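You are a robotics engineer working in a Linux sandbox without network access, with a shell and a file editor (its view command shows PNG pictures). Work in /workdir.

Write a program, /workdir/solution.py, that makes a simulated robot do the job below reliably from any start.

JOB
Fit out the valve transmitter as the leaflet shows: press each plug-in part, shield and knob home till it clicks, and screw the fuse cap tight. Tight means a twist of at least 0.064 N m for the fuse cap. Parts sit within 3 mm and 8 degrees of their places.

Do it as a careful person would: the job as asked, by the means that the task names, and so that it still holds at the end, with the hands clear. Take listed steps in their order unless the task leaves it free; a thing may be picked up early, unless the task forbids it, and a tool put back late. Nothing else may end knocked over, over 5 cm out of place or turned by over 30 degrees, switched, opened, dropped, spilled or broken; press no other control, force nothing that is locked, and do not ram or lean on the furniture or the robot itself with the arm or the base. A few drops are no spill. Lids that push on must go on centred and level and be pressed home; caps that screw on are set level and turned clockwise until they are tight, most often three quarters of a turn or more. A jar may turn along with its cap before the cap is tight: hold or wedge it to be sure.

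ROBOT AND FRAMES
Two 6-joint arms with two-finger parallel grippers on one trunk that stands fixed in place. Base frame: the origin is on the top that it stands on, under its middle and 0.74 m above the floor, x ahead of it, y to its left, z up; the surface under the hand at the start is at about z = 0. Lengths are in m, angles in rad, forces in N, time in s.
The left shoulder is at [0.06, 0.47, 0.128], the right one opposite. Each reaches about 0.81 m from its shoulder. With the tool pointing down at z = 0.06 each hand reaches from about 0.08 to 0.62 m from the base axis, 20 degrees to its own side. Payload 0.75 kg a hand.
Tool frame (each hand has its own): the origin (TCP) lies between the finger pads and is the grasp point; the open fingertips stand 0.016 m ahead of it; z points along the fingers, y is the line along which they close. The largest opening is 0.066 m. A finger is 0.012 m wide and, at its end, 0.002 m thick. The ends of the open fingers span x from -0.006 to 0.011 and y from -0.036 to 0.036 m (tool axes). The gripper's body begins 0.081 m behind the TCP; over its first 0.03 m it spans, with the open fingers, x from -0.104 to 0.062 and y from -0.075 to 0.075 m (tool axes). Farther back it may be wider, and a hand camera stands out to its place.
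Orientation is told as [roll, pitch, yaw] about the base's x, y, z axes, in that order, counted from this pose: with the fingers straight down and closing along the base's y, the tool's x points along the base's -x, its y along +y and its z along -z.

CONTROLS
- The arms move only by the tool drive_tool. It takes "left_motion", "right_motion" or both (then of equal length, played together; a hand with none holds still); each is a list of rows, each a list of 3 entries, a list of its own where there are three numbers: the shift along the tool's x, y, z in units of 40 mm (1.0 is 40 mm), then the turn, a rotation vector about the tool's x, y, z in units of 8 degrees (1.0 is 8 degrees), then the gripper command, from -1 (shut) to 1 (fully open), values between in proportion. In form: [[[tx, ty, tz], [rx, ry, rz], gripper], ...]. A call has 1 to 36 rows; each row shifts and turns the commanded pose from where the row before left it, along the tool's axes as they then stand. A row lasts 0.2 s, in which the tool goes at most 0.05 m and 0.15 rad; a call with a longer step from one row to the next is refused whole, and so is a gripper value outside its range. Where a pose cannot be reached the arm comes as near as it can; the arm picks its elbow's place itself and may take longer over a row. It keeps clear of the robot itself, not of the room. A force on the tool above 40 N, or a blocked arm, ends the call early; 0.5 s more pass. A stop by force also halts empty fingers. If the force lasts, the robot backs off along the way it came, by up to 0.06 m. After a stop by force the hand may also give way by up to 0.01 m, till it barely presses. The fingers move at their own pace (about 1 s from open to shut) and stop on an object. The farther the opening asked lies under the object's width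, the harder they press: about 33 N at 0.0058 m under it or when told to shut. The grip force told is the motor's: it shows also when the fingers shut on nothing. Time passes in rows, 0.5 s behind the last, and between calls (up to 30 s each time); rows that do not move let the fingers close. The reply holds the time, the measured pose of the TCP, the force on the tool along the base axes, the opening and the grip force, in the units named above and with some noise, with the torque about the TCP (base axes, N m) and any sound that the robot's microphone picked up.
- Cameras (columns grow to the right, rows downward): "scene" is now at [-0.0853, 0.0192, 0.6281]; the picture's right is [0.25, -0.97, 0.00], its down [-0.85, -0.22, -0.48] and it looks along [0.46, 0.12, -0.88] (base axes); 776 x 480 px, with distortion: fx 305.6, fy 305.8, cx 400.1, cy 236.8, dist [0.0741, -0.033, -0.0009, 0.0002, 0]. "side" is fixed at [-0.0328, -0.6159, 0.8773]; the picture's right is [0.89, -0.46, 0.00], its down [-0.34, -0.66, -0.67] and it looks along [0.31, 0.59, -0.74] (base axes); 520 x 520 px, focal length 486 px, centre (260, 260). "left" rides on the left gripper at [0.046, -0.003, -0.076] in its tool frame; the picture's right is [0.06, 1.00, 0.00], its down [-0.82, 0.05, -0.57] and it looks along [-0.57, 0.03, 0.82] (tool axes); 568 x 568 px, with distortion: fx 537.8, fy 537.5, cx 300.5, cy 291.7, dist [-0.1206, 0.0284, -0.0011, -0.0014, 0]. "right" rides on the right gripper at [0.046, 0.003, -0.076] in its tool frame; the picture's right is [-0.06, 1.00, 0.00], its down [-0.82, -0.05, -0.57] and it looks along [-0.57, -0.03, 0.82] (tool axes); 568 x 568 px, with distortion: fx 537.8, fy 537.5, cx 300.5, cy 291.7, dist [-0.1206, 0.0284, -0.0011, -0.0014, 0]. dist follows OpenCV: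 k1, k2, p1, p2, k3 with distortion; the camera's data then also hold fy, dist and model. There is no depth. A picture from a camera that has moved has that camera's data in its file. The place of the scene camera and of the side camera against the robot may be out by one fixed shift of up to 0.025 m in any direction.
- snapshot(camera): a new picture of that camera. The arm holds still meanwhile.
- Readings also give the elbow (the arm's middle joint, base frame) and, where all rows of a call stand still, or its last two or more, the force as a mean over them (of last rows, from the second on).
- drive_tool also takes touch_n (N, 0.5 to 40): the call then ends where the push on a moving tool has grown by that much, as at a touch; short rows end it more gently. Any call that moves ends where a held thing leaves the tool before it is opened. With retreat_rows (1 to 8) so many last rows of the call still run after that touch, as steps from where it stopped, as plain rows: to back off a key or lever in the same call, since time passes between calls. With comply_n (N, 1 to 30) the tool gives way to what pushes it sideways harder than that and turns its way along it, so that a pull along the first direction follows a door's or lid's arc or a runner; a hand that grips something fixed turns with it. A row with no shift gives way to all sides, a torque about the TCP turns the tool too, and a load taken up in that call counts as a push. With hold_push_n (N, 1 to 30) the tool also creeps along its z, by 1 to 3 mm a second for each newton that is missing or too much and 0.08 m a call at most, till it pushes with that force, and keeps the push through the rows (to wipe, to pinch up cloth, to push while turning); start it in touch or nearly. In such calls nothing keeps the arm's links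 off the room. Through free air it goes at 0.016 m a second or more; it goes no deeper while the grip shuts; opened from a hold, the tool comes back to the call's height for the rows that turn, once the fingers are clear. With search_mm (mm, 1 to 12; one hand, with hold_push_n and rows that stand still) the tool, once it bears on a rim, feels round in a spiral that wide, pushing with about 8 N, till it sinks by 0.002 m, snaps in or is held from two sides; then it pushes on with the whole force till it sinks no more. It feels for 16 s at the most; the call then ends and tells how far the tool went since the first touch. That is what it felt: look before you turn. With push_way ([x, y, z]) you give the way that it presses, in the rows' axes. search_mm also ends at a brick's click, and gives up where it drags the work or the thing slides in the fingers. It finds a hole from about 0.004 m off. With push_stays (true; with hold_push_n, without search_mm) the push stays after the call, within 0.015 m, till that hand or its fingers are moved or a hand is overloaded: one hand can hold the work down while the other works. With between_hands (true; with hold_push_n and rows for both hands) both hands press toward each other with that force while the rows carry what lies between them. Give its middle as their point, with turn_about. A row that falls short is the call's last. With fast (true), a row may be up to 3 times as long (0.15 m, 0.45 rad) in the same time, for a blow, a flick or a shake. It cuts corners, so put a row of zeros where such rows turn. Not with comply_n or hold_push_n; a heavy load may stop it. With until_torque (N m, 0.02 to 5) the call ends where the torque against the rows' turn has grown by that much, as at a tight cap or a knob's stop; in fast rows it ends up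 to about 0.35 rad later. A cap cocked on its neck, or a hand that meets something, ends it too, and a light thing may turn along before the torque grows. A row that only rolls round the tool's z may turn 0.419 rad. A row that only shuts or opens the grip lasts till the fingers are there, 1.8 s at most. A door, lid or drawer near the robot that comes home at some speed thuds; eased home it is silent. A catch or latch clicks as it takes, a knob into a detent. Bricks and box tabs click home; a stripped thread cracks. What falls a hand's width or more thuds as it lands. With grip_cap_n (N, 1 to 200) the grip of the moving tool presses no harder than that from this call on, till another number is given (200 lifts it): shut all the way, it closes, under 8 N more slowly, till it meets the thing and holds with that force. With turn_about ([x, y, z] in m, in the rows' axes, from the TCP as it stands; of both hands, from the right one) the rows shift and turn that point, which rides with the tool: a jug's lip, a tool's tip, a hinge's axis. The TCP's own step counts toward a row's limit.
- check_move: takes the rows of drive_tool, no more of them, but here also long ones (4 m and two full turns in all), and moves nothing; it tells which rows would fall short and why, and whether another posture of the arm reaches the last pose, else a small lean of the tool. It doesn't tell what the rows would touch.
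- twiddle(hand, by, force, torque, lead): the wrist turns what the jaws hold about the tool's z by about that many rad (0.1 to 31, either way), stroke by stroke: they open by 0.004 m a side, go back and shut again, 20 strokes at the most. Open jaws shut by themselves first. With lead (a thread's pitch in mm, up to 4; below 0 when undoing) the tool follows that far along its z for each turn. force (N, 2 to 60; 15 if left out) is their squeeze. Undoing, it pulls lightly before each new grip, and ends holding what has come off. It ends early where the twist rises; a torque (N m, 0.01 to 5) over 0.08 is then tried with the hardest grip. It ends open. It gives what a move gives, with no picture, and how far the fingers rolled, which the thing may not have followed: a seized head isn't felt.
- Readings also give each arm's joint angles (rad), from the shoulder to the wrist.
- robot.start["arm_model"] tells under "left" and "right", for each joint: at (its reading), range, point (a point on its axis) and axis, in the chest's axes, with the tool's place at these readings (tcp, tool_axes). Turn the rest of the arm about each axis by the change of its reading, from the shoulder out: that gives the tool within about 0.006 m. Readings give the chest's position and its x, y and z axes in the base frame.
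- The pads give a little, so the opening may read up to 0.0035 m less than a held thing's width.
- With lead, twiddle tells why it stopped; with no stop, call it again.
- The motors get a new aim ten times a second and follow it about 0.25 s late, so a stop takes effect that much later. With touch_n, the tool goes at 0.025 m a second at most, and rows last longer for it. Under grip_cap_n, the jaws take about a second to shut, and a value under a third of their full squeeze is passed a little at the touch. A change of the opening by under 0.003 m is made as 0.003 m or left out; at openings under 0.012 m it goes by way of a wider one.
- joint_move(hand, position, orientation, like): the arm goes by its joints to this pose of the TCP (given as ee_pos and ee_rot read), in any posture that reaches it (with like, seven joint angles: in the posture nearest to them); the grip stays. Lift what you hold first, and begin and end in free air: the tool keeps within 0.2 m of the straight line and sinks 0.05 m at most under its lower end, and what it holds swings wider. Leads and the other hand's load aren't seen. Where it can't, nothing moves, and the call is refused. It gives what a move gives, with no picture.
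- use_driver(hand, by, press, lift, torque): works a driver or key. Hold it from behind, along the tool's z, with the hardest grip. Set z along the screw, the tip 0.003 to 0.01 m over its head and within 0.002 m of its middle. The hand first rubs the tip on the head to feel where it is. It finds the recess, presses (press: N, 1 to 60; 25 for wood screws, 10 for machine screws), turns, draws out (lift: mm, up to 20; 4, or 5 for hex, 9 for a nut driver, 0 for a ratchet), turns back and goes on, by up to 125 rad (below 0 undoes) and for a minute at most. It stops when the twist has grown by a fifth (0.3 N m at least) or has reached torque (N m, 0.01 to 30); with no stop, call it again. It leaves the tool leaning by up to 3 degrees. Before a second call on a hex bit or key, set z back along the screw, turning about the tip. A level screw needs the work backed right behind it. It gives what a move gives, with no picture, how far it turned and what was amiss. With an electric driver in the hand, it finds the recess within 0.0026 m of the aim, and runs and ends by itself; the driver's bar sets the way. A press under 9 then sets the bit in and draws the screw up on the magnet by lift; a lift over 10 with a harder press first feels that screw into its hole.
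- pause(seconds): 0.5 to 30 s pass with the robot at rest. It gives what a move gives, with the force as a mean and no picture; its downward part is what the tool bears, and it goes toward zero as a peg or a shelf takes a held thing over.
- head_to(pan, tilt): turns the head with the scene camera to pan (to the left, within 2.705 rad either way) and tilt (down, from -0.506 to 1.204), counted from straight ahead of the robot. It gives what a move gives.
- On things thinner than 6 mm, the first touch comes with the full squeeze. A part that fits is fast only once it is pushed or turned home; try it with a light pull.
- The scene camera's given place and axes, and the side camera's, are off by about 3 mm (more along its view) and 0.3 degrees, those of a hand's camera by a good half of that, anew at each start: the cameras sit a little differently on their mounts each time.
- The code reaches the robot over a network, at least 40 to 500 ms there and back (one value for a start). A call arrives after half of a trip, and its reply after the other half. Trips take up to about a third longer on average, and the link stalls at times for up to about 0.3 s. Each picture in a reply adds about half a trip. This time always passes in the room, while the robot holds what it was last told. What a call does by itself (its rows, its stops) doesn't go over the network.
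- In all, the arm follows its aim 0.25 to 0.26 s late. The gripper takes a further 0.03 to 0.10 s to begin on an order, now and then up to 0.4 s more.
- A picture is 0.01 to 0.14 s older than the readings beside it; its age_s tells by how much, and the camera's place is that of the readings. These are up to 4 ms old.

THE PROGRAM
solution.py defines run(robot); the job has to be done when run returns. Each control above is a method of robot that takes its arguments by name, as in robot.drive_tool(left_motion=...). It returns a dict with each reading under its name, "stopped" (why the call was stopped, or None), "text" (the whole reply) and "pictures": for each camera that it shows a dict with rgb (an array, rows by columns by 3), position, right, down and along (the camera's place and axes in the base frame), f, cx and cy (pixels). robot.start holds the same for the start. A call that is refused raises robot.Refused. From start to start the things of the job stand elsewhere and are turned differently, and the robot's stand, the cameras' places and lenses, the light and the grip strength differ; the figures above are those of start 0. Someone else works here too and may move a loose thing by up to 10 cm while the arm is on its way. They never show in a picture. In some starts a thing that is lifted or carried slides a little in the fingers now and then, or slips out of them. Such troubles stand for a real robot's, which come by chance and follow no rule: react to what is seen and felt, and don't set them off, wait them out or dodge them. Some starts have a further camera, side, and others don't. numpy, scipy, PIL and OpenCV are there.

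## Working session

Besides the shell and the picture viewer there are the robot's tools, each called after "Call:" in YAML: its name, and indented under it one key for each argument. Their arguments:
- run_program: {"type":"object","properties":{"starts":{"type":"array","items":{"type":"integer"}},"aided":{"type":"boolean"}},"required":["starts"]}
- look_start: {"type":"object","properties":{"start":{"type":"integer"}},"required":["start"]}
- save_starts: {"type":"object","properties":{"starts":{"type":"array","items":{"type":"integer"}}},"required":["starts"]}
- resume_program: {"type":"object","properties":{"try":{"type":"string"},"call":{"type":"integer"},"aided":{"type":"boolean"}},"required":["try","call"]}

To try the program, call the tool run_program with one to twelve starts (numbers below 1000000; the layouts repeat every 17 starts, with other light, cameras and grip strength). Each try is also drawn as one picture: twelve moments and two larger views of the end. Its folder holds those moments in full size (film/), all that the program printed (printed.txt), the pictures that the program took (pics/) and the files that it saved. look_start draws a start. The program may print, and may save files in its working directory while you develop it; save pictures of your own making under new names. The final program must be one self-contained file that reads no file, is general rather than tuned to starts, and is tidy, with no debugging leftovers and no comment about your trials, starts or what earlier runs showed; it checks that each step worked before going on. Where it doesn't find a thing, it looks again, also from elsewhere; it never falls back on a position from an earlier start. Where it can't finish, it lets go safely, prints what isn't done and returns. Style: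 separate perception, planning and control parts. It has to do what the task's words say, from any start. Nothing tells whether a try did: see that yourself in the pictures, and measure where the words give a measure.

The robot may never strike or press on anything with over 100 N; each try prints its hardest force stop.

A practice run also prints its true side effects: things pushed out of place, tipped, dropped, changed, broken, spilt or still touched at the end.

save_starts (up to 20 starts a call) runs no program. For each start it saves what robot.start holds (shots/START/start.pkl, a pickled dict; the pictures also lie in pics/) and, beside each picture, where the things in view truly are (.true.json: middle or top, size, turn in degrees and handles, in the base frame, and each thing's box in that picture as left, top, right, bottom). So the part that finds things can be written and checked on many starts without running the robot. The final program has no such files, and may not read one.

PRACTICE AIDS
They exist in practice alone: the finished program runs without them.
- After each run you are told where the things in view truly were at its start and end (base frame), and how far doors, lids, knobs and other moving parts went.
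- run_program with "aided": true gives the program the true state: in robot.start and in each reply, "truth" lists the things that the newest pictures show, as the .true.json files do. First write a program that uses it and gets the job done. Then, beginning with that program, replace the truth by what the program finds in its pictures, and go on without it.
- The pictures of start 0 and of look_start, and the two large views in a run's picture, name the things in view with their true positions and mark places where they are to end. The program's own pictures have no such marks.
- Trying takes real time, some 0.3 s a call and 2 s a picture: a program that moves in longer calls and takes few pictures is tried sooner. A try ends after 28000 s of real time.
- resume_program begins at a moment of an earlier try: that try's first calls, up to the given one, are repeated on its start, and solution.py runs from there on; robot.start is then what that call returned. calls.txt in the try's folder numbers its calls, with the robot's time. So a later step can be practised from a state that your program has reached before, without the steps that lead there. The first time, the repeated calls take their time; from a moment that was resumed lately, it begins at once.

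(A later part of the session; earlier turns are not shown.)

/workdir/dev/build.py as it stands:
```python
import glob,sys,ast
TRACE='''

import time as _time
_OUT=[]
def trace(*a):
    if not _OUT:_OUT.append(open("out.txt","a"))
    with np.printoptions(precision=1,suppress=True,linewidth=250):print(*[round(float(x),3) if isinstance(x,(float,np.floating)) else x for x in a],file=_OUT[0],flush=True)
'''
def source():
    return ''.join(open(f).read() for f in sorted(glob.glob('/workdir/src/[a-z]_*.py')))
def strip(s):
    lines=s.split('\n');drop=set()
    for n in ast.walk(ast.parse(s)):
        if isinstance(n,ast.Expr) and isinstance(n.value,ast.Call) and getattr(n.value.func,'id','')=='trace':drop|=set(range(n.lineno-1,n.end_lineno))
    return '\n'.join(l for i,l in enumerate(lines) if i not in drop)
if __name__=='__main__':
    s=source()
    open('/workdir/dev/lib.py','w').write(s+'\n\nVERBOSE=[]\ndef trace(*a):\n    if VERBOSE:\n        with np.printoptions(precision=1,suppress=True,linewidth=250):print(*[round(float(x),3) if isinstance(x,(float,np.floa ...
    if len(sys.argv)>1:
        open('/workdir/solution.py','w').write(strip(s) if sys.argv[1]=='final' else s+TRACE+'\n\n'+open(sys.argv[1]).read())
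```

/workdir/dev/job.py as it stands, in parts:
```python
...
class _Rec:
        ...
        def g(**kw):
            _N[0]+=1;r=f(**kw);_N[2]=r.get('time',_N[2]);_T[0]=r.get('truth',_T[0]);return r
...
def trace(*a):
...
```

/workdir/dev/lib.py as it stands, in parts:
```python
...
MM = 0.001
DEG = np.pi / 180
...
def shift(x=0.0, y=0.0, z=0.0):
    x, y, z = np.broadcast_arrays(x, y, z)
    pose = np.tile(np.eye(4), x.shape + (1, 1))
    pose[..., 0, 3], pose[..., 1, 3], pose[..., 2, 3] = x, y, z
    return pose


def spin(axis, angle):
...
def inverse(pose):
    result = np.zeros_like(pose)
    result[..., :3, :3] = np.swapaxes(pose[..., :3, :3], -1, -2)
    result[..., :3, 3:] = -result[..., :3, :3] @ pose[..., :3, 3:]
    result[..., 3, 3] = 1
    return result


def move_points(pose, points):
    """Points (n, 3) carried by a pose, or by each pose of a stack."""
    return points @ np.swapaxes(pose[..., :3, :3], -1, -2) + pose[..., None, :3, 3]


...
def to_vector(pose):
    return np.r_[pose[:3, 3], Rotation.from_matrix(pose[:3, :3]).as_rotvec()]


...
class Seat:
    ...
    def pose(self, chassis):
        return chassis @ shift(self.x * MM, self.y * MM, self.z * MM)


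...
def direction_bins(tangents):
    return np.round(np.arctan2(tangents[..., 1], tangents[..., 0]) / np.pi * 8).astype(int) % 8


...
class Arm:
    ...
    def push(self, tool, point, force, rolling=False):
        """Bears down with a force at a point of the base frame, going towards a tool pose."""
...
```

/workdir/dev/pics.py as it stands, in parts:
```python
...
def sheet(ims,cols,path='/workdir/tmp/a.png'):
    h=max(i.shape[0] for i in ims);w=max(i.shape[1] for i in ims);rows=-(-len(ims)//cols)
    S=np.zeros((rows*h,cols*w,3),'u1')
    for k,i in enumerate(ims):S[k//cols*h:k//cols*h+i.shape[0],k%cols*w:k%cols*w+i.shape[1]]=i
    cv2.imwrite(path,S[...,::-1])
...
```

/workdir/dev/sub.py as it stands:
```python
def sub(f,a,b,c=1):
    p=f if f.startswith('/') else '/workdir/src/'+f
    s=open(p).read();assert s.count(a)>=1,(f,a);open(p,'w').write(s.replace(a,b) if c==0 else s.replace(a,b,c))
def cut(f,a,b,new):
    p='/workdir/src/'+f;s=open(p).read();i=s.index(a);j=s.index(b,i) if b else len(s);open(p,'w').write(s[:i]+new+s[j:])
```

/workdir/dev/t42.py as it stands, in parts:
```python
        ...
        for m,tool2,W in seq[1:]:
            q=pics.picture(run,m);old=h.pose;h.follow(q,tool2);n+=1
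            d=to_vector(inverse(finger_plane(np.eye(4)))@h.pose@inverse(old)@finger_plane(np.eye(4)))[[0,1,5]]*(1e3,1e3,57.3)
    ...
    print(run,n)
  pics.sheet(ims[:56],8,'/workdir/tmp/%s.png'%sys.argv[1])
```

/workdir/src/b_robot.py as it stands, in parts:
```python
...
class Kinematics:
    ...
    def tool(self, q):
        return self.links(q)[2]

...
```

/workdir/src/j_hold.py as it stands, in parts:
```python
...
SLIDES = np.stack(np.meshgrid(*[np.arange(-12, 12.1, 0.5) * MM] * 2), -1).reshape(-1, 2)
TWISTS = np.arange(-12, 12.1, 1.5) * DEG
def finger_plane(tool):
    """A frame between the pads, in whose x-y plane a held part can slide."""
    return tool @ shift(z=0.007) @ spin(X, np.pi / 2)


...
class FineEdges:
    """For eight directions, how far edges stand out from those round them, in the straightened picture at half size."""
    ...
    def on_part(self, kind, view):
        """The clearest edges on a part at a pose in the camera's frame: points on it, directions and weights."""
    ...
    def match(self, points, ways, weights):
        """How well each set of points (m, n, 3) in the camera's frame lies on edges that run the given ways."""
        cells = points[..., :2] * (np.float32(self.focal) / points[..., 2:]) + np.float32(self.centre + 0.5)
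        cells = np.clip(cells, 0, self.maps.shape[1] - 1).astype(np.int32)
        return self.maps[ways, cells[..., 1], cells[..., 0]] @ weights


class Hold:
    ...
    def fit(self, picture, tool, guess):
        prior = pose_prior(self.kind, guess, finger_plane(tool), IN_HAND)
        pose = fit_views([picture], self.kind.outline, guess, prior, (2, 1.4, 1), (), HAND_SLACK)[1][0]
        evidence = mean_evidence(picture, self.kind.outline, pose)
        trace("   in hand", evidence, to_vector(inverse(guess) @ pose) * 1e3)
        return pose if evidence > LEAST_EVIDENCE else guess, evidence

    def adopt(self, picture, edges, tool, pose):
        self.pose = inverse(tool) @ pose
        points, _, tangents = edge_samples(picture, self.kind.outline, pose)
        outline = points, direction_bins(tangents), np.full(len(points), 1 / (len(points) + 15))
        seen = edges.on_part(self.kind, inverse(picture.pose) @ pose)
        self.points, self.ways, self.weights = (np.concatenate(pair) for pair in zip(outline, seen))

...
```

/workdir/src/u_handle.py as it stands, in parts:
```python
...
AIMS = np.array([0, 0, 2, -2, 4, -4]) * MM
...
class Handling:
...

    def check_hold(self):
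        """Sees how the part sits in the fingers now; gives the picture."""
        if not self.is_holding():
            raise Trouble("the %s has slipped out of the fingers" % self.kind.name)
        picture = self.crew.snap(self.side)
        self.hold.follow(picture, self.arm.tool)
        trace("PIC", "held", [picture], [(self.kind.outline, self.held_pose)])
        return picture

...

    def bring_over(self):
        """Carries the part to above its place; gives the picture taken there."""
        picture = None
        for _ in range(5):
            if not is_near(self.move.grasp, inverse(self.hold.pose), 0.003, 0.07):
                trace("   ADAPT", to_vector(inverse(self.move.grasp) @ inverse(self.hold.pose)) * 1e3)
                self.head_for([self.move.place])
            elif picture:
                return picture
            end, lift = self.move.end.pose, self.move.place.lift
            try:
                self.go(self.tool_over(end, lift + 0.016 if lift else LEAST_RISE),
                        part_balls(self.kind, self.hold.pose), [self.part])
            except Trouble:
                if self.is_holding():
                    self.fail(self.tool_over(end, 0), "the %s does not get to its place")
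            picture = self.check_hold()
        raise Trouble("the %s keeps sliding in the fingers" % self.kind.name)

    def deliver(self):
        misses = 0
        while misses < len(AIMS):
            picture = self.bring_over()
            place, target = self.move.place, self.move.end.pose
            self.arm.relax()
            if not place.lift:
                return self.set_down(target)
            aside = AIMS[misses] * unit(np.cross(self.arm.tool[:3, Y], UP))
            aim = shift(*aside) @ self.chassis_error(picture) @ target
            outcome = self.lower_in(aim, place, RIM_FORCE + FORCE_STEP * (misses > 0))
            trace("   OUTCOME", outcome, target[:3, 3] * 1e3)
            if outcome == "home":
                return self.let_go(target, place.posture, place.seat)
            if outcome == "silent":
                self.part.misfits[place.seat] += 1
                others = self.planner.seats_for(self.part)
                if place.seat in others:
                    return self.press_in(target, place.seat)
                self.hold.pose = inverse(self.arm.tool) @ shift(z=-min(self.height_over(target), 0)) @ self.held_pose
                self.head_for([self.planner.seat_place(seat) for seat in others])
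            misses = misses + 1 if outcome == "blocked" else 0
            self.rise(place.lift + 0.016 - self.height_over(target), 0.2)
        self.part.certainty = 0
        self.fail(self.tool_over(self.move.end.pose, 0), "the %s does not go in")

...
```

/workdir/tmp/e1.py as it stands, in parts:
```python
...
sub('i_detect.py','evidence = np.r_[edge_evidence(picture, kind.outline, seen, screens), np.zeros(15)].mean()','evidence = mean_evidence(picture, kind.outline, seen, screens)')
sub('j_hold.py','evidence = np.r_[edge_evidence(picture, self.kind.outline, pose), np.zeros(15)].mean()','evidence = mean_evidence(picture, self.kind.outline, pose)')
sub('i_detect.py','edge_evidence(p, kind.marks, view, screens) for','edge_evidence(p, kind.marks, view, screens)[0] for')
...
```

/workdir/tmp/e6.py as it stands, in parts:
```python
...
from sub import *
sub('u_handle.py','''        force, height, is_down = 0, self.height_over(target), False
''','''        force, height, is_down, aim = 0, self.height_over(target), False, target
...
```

View /workdir/tmp/a.png

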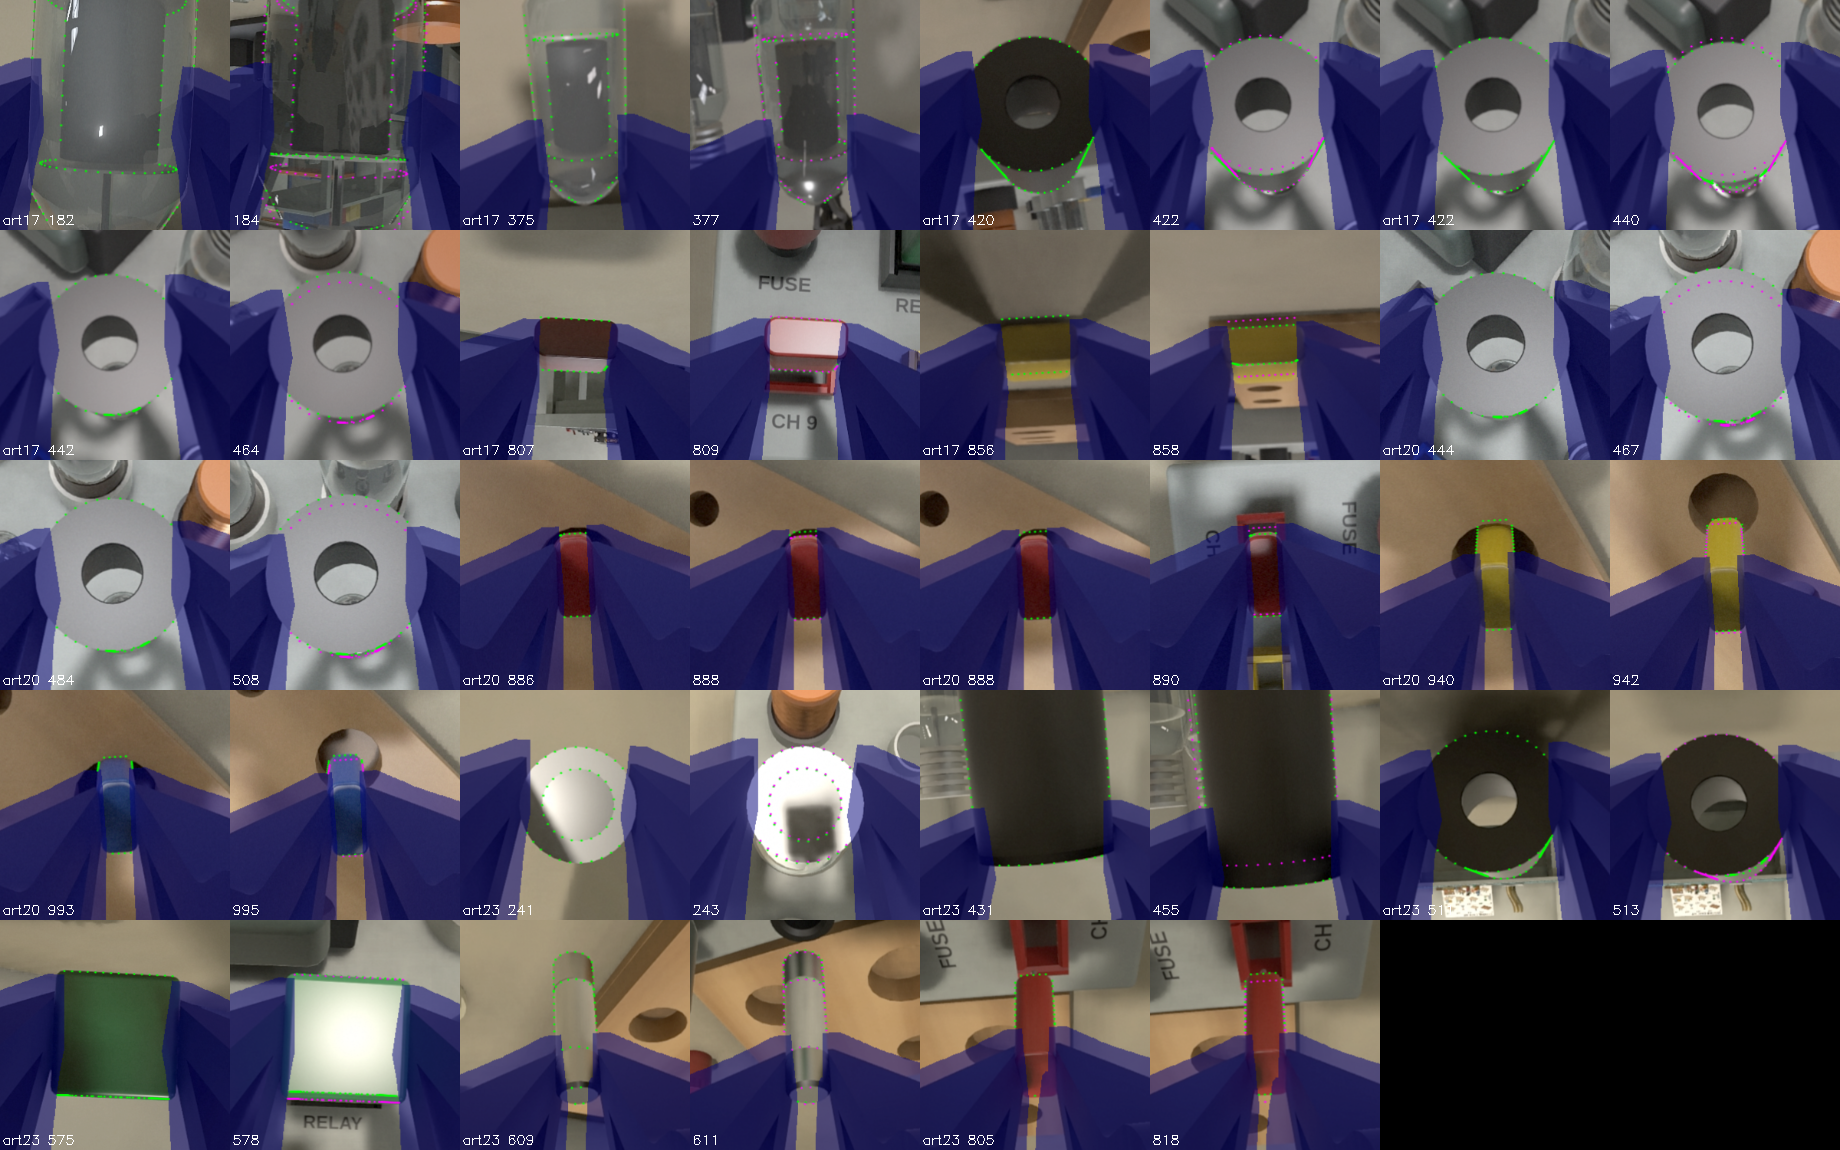

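```bash
cd /workdir; python - <<'E'
import sys;sys.path.insert(0,'dev')
from sub import *
cut('j_hold.py','''        outline = points, direction_bins''',None,'''        self.outline = points, direction_bins(tangents), np.full(len(points), 1 / (len(points) + 15))
        self.imprint = edges.on_part(self.kind, inverse(picture.pose) @ pose)

    def follow(self, picture, tool, was_pushed):
        """Takes in a new picture, in which the part may have slid or twisted; the more likely so after a push."""
        edges, plane, into = FineEdges(picture), finger_plane(tool), inverse(picture.pose)
        twisted = plane @ spin(Z, TWISTS) @ inverse(plane) @ tool @ self.pose
        slides = np.float32(SLIDES @ (into @ plane)[:3, :2].T)[:, None]
        outline, imprint = (np.array([edges.match(np.float32(seen) + slides, ways, weights)
                                      for seen in move_points(into @ twisted, points)])
                            for points, ways, weights in (self.outline, self.imprint))
        far, unmoved = np.linalg.norm(SLIDES, axis=1) / MM, (len(TWISTS) // 2, len(SLIDES) // 2)
        outline[unmoved] = outline[unmoved[0], far < 1.2].max()     # the last fit may have been a little off
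        scores = outline + imprint
        doubts = 0.012 * np.abs(TWISTS[:, None]) / DEG + 0.004 * far + (0.1 if was_pushed else 0.3)
        doubts[unmoved] = 0
        twist, slide = np.unravel_index((scores / max(scores.max(), 0.2) - doubts).argmax(), scores.shape)
        trace("   slide", TWISTS[twist] / DEG, SLIDES[slide] * 1e3, scores[twist, slide], scores[unmoved], scores.max(), "down", -tool[2, [0, 2]])
        guess = shift(*plane[:3, :2] @ SLIDES[slide]) @ twisted[twist]
        self.adopt(picture, edges, tool, self.fit(picture, tool, guess)[0])
''')
sub('u_handle.py','''    def check_hold(self):''','''    def check_hold(self, was_pushed=False):''')
sub('u_handle.py','''self.hold.follow(picture, self.arm.tool)''','''self.hold.follow(picture, self.arm.tool, was_pushed)''')
sub('u_handle.py','''    def bring_over(self):''','''    def bring_over(self, was_pushed=False):''')
sub('u_handle.py','''            picture = self.check_hold()
        raise''','''            picture = self.check_hold(was_pushed and picture is None)
        raise''')
sub('u_handle.py','''        misses = 0
        while misses < len(AIMS):
            picture = self.bring_over()''','''        misses, outcome = 0, None
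        while misses < len(AIMS):
            picture = self.bring_over(outcome is not None)''')
sub('/workdir/dev/t42.py','''h.follow(q,tool2);n+=1''','''n+=1
            if os.environ.get('SYN'):
                import copy;g=copy.copy(h);a=R.uniform(0,6.28);e=np.r_[R.uniform(2,6)*np.array([np.cos(a),np.sin(a)]),R.uniform(-5,5)];F=finger_plane(np.eye(4))
                if n%2 or m['n']-p.n>3:h.follow(q,tool2,m['n']-p.n>5);p,tool=q,tool2;continue
                g.pose=F@shift(e[0]*MM,e[1]*MM)@spin(Z,e[2]*DEG)@inverse(F)@g.pose;g.follow(q,tool2,False);h.follow(q,tool2,False)
                d=to_vector(inverse(F)@g.pose@inverse(h.pose)@F)[[0,1,5]]*(1e3,1e3,57.3);foot=inverse(h.pose)@g.pose
                print('SYN',k,e,d,'foot %.1f'%(1e3*np.hypot(*foot[:2,3])),'BAD'*int(np.hypot(*foot[:2,3])>.002),flush=True);p,tool=q,tool2;continue
            h.follow(q,tool2,m['n']-p.n>5)''')
sub('/workdir/dev/t42.py','''  ims=[]''','''  ims=[];R=np.random.default_rng(0)''')
sub('/workdir/dev/t42.py','''  pics.sheet(''','''  if ims:pics.sheet(''')
E
python dev/build.py dev/job.py; cd dev; export OMP_NUM_THREADS=1 OPENBLAS_NUM_THREADS=1; (SYN=1 python t42.py b 034_start17 034_start20 034_start23 > ../tmp/s1.txt 2>&1 &) ; python t42.py a 034_start17 034_start20 034_start21 034_start23; sleep 45; grep -c SYN ../tmp/s1.txt; grep BAD ../tmp/s1.txt
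```

```text
034_start17 184 output valve [2.17 2.08 4.23] down [-0.51  0.86] [0.87 0.49] dn 2
034_start17 422 shield [-0.03 -1.64 -1.01] down [0.7  0.71] [-0.71  0.71] dn 2
034_start17 440 shield [-0.79 -0.78 -2.97] down [-0.71  0.71] [-0.7   0.71] dn 18
034_start17 464 shield [ 3.02 -2.02 -1.51] down [-0.66  0.75] [-0.64  0.77] dn 22
034_start17 860 yellow crystal [-2.19 -0.83  0.2 ] down [0.77 0.64] [-0.46  0.89] dn 2
034_start17 46
034_start20 467 shield [ 4.01 -3.69 -0.3 ] down [-0.62  0.78] [-0.63  0.78] dn 23
034_start20 508 shield [ 2.66 -2.57 -0.22] down [-0.62  0.78] [-0.62  0.79] dn 24
034_start20 55
034_start21 21
034_start23 455 shield [-6.96  0.29  5.55] down [0.94 0.33] [0.94 0.35] dn 24
034_start23 818 red crystal [1.48 2.32 1.28] down [0.5  0.87] [0.5  0.87] dn 13
034_start23 57
69
SYN shield [-2.43 -1.33  4.76] [-0.09 -1.1   2.9 ] foot 2.2 BAD
SYN relay [-0.03 -2.35 -0.74] [-2.4   6.77 -1.22] foot 2.8 BAD
```

```bash
cd /workdir && ls dev src && wc -l src/* && ls dev/resume.txt
```

```text
dev:
__pycache__
ba.py
build.py
cal1.py
chas.py
crop.py
data.py
edge.py
errs.py
held.py
job.py
kin.py
lib.py
mont.py
pics.py
rec.py
sinks.py
state.py
sub.py
t1.py
t10.py
t11.py
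t12.py
t13.py
t14.py
t15.py
t16.py
t17.py
t18.py
t19.py
t2.py
t20.py
t21.py
t22.py
t23.py
t24.py
t25.py
t26.py
t27.py
t28.py
t29.py
t3.py
t30.py
t31.py
t32.py
t33.py
t34.py
t35.py
t4.py
t40.py
t41.py
t42.py
t5.py
t6.py
t7.py
t8.py
t9.py
truth.py
v.py
why.py
x1.py
x10.py
x11.py
x12.py
x2.py
x3.py
x4.py
x5.py
x6.py
x7.py
x8.py
x9.py

src:
a_geometry.py
b_robot.py
c_outline.py
d_chassis.py
e_parts.py
f_vision.py
h_calibration.py
i_detect.py
j_hold.py
k_bench.py
m_paths.py
n_views.py
o_grasps.py
p_routes.py
r_arm.py
t_crew.py
u_handle.py
v_cap.py
w_job.py
   121 src/a_geometry.py
   124 src/b_robot.py
    99 src/c_outline.py
   103 src/d_chassis.py
   229 src/e_parts.py
   199 src/f_vision.py
   129 src/h_calibration.py
   312 src/i_detect.py
   110 src/j_hold.py
    82 src/k_bench.py
   155 src/m_paths.py
   100 src/n_views.py
   166 src/o_grasps.py
   239 src/p_routes.py
   184 src/r_arm.py
   200 src/t_crew.py
   345 src/u_handle.py
    76 src/v_cap.py
   107 src/w_job.py
  3080 totalls: cannot access 'dev/resume.txt': No such file or directory
```

```bash
cd /workdir && cat src/w_job.py && cat dev/job.py
```

```text
# ======================================================================
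# The job
# ======================================================================

MOST_MOVES = 16
MOST_SEARCHES = 2


class Job:
    def __init__(self, robot):
        self.crew = Crew(robot)
        self.bench = self.crew.bench
        self.planner = Planner(self.bench)

    def survey(self):
        self.crew.find_fixtures()
        self.crew.search(earlier=self.crew.calibrate())

    def find(self, name):
        """Makes sure that the parts gone missing are found again, and that one of a kind is at hand."""
        bench = self.bench
        while bench.last_seen:
            self.crew.search(bench.last_seen.pop())
        for searches in itertools.count():
            if any(part.kind.name == name for part in bench.loose_parts()):
                return
            if searches == MOST_SEARCHES:
                raise Trouble("no %s is to be found" % name)
            self.crew.search()
            bench.phantoms.clear()

    def fit_one(self, name):
        """Brings a part of a kind to a seat, moving it or others about as it takes."""
        searches = 0
        for _ in range(MOST_MOVES):
            self.find(name)
            for part in self.bench.loose_parts():
                if part.kind.name == name and part.certainty < 0.2 and part.posture != "racked":
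                    self.crew.examine(part)
            if self.bench.last_seen:
                continue
            move = self.planner.next_move()
            if move is None:
                trace("NO MOVE")
                searches += 1
                if searches > MOST_SEARCHES:
                    break
                self.planner.setbacks.clear()
                self.crew.search()
                continue
            try:
                if isinstance(move, Drag):
                    trace("DRAG", move.part.kind.name, move.side, move.run * 1e3, move.tool[:3, :3] * 100)
                    drag_part(self.crew, move)
                else:
                    trace("MOVE", move)
                    Handling(self.crew, self.planner, move).carry_out()
            except Trouble as trouble:
                trace("TROUBLE", trouble)
            part = move.part
            if part.posture == "fitted":
                # The other parts are heard or felt to go home.
                if name != "cooler" or self.crew.is_seated(part):
                    return part
                part.posture = "racked"
        raise Trouble("the %s could not be fitted" % name)

    def refasten(self, near):
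        """Presses the parts round a seat home again if one of them has been heard to come loose."""
        fitted = [part for part in self.bench.parts if part.posture == "fitted" and part.kind.name in PRESSES]
        topmost = {(part.seat.x, part.seat.y): part for part in sorted(fitted, key=lambda part: part.middle[Z])}
        for part in sorted(topmost.values(), key=lambda part: np.hypot(part.seat.x - near.x, part.seat.y - near.y))[:4]:
            if self.crew.unexplained_clicks() < 0:
                trace("REFASTEN", part.kind.name)
                press_home(self.crew, self.planner, part)
        if self.crew.unexplained_clicks() < 0:
            raise Trouble("a part near the %s has come loose" % near.kind)

    def fit_all(self):
        open_seats = self.planner.open_seats
        while open_seats:
            trace("STEP", self)
            part = self.fit_one(open_seats[0].kind)
            if part.kind.name == "fuse cap":
                tighten_cap(self.crew, part)
            self.refasten(part.seat)
            open_seats.remove(part.seat)

    def stand_down(self):
        for side in SIDES:
            try:
                self.crew.park(side)
            except Trouble as trouble:
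                print("Stopped: %s." % trouble)


def run(robot):
    job = Job(robot)
    try:
        job.survey()
        job.fit_all()
    except (Trouble, robot.Refused) as trouble:
        print("Stopped: %s." % trouble)
        print("Not done: " + ", ".join(seat.kind for seat in job.planner.open_seats))
    job.stand_down()
import sys,pickle,os,traceback;sys.path.insert(0,'/workdir/dev')
_N=[0,0,None];_T=[None];_run=run;_t0=_time.process_time()
class _Rec:
    def __init__(s,robot):s.r=robot;s.Refused=robot.Refused;s.start=robot.start
    def __getattr__(s,n):
        f=getattr(s.r,n)
        def g(**kw):
            _N[0]+=1;r=f(**kw);_N[2]=r.get('time',_N[2]);_T[0]=r.get('truth',_T[0]);return r
        return g
_trace=trace
def _pack(p):return dict(jpg=cv2.imencode('.png',p.rgb)[1] if False else None,n=p.n,pose=p.pose,side=p.side,read_q=p.read_q,opening=p.opening,table=p.table,lens=p.lens,dist=p.distortion)
_init=Picture.__init__
def _pinit(s,*a,**k):_init(s,*a,**k);s.n=_N[0]
Picture.__init__=_pinit
def trace(*a):
    if a[0]=='PIC':
        for p in a[2]:
            im=(255*(p.rgb/255)**0.7).astype('u1');im[p.blocked]=im[p.blocked]//2+np.array([0,0,60],'u1')
            for (o,W),col in zip(a[3],((0,255,0),(255,0,255),(255,255,0))):
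                if o is not None:
                    for u in edge_samples(p,o,W)[1]:cv2.circle(im,tuple(np.round(u*16).astype(int)),14,col,-1,cv2.LINE_AA,4)
            cv2.imwrite('o%04d_%s.jpg'%(p.n,a[1]),im[...,::-1])
            if a[1] in('ref','held','pre') and _T[0]:
                t=_truth(KINDS[_N[1]],a[3][0][1])
                if t:_trace('   TRUE',a[1],'#%d'%p.n,t[0]*1e3,t[1:],np.degrees(np.arccos(a[3][0][1][2,2])))
            pickle.dump((_pack(p),a[1],[W for _,W in a[3]],_N[1],_T[0]),open('pics.pkl','ab'))
    elif a[0]=='NO MOVE':
        _trace(*a);_N.append(0)
        if len(_N)>4 and _J:raise Trouble('dev abort')
    elif a[0]=='HEARD':
        if a[1]:_trace('   HEARD',*a[1])
    elif a[0]=='MOVE':
        m=a[1];g=m.grasp;_N[1]=m.part.kind.name
        _trace('MOVE #%d t=%s'%(_N[0],_N[2]),m.part.kind.name,m.part.posture,m.part.middle*1e3,m.side,'tau',int(round(np.degrees(np.arctan2(g[2,0],-g[2,2])))),g[:3,3]*1e3,'->',m.place.posture,m.end.pose[:3,3]*1e3,'cost',m.cost,m.start.opening*1e3,m.end.opening*1e3,'cpu %.0f'%(_time.process_time()-_t0))
    elif a[0]=='STEP':
        j=a[1];b=j.bench;c=b.calibration;O=j.planner.open_seats;n=19-len(O);_N[1]=O[0].kind;_trace('STEP',n,O[0].kind,'#%d'%_N[0],'clicks',j.crew.unexplained_clicks())
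        pickle.dump(dict(call=_N[0],n=n,mounts=c.given_mounts,first=c.first_chassis,numbers=c.numbers,leaflet=b.leaflet,table=b.table_colours,parts=[(p.kind.name,p.pose,p.posture,p.score,p.certainty) for p in b.parts],arms={s:(r.lags,r.lag_doubt,r.aim,r.grip) for s,r in j.crew.arms.items()}),open('state%d.pkl'%n,'wb'))
    else:
        _trace(*a)
        if 0 and _J and _T[0] and a[0].strip() in('sink','press','hover','OUTCOME','let go') and 'crystal' in _N[1]:
            _J[0].crew.robot.snapshot(camera='scene');T=_T[0];T=T['things'] if isinstance(T,dict) else T
            _trace('      truth',[(t['centre'],t.get('tilt'),t['yaw']) for t in T if t['name']==_N[1]])
_J=[]
def restore(j,robot,path):
    d=pickle.load(open('/workdir/runs/'+path,'rb'));b=j.bench;_N[0]=d['call'];_J.append(j)
    b.calibration=Calibration(d['mounts'],d['first']);b.calibration.adopt(d['numbers']);b.leaflet=d['leaflet'];b.table_colours=d['table'];b.surveyed=True
    b.parts=[Part(KINDS[p[0]],*p[1:]) for p in d['parts']]
    for p in b.parts:
        p.score=1
        if p.kind.name=='fuse' and p.posture!='fitted':p.certainty=0
    O=j.planner.open_seats;j.all=list(O)
    for p in b.parts:
        if p.posture=='fitted':
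            p.seat=min((s for s in O if s.kind==p.kind.name),key=lambda s:np.linalg.norm((s.pose(b.chassis)-p.pose)[:3,3]));O.remove(p.seat);j.crew.arms['left'].clicks+=p.seat.clicks
    for s,r in j.crew.arms.items():
        r.lags,r.lag_doubt,r.aim,r.grip=d['arms'][s];r.offsets=b.calibration.offsets[s];r.kinematics=b.calibration.kinematics[s];j.crew.snap(s)
def run(robot):
    robot=_Rec(robot);R=open('/workdir/dev/resume.txt').read().split() if os.path.exists('/workdir/dev/resume.txt') else []
    if R:
        Job.survey=lambda j:restore(j,robot,R[0])
        if len(R)>1:
            global MOST_MOVES;MOST_MOVES=4;fo=Job.fit_one
            def fit_one(j,name):
                try:return fo(j,name)
                except Trouble as t:
                    _trace('GIVE UP',t);p=Part(KINDS[name],np.eye(4),'fitted',seat=j.planner.open_seats[0]);j.bench.parts=[q for q in j.bench.parts if not(q.seat and q.posture!='fitted')];j.bench.last_seen.clear();return p
            Job.fit_one=fit_one;Crew.search=lambda *a,**k:None
            sv=Job.survey
            def survey(j):sv(j);j.planner.open_seats[:]=[j.all[int(i)] for i in R[1:]]
            Job.survey=survey
    try:_run(robot)
    except Exception:_trace(traceback.format_exc());print('CRASH',traceback.format_exc()[-300:])
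    _trace('END #%d'%_N[0],_N[2],'cpu %.0f'%(_time.process_time()-_t0))

_NAMES={'coil':'tank coil','cooler':'anode cooler','fuse':'cartridge fuse','relay':'antenna relay','shield':'valve shield'}
def _truth(kind,pose):
    T=_T[0]
    if not T:return None
    T=T['things'] if isinstance(T,dict) else T
    c=(pose@(0,0,(kind.height-kind.pins)/2*MM,1))[:3];n=_NAMES.get(kind.name,kind.name)
    L=[t for t in T if n in t['name'] and np.linalg.norm(t['centre']-c)<0.04]
    if not L:return None
    t=min(L,key=lambda t:np.linalg.norm(t['centre']-c));return np.array(t['centre'])-c,t.get('tilt'),t['yaw']
```

```bash
cd /workdir && export OMP_NUM_THREADS=1 OPENBLAS_NUM_THREADS=1 && python dev/build.py dev/job.py && wc solution.py
```

```text
  3172  18462 160544 solution.py
```

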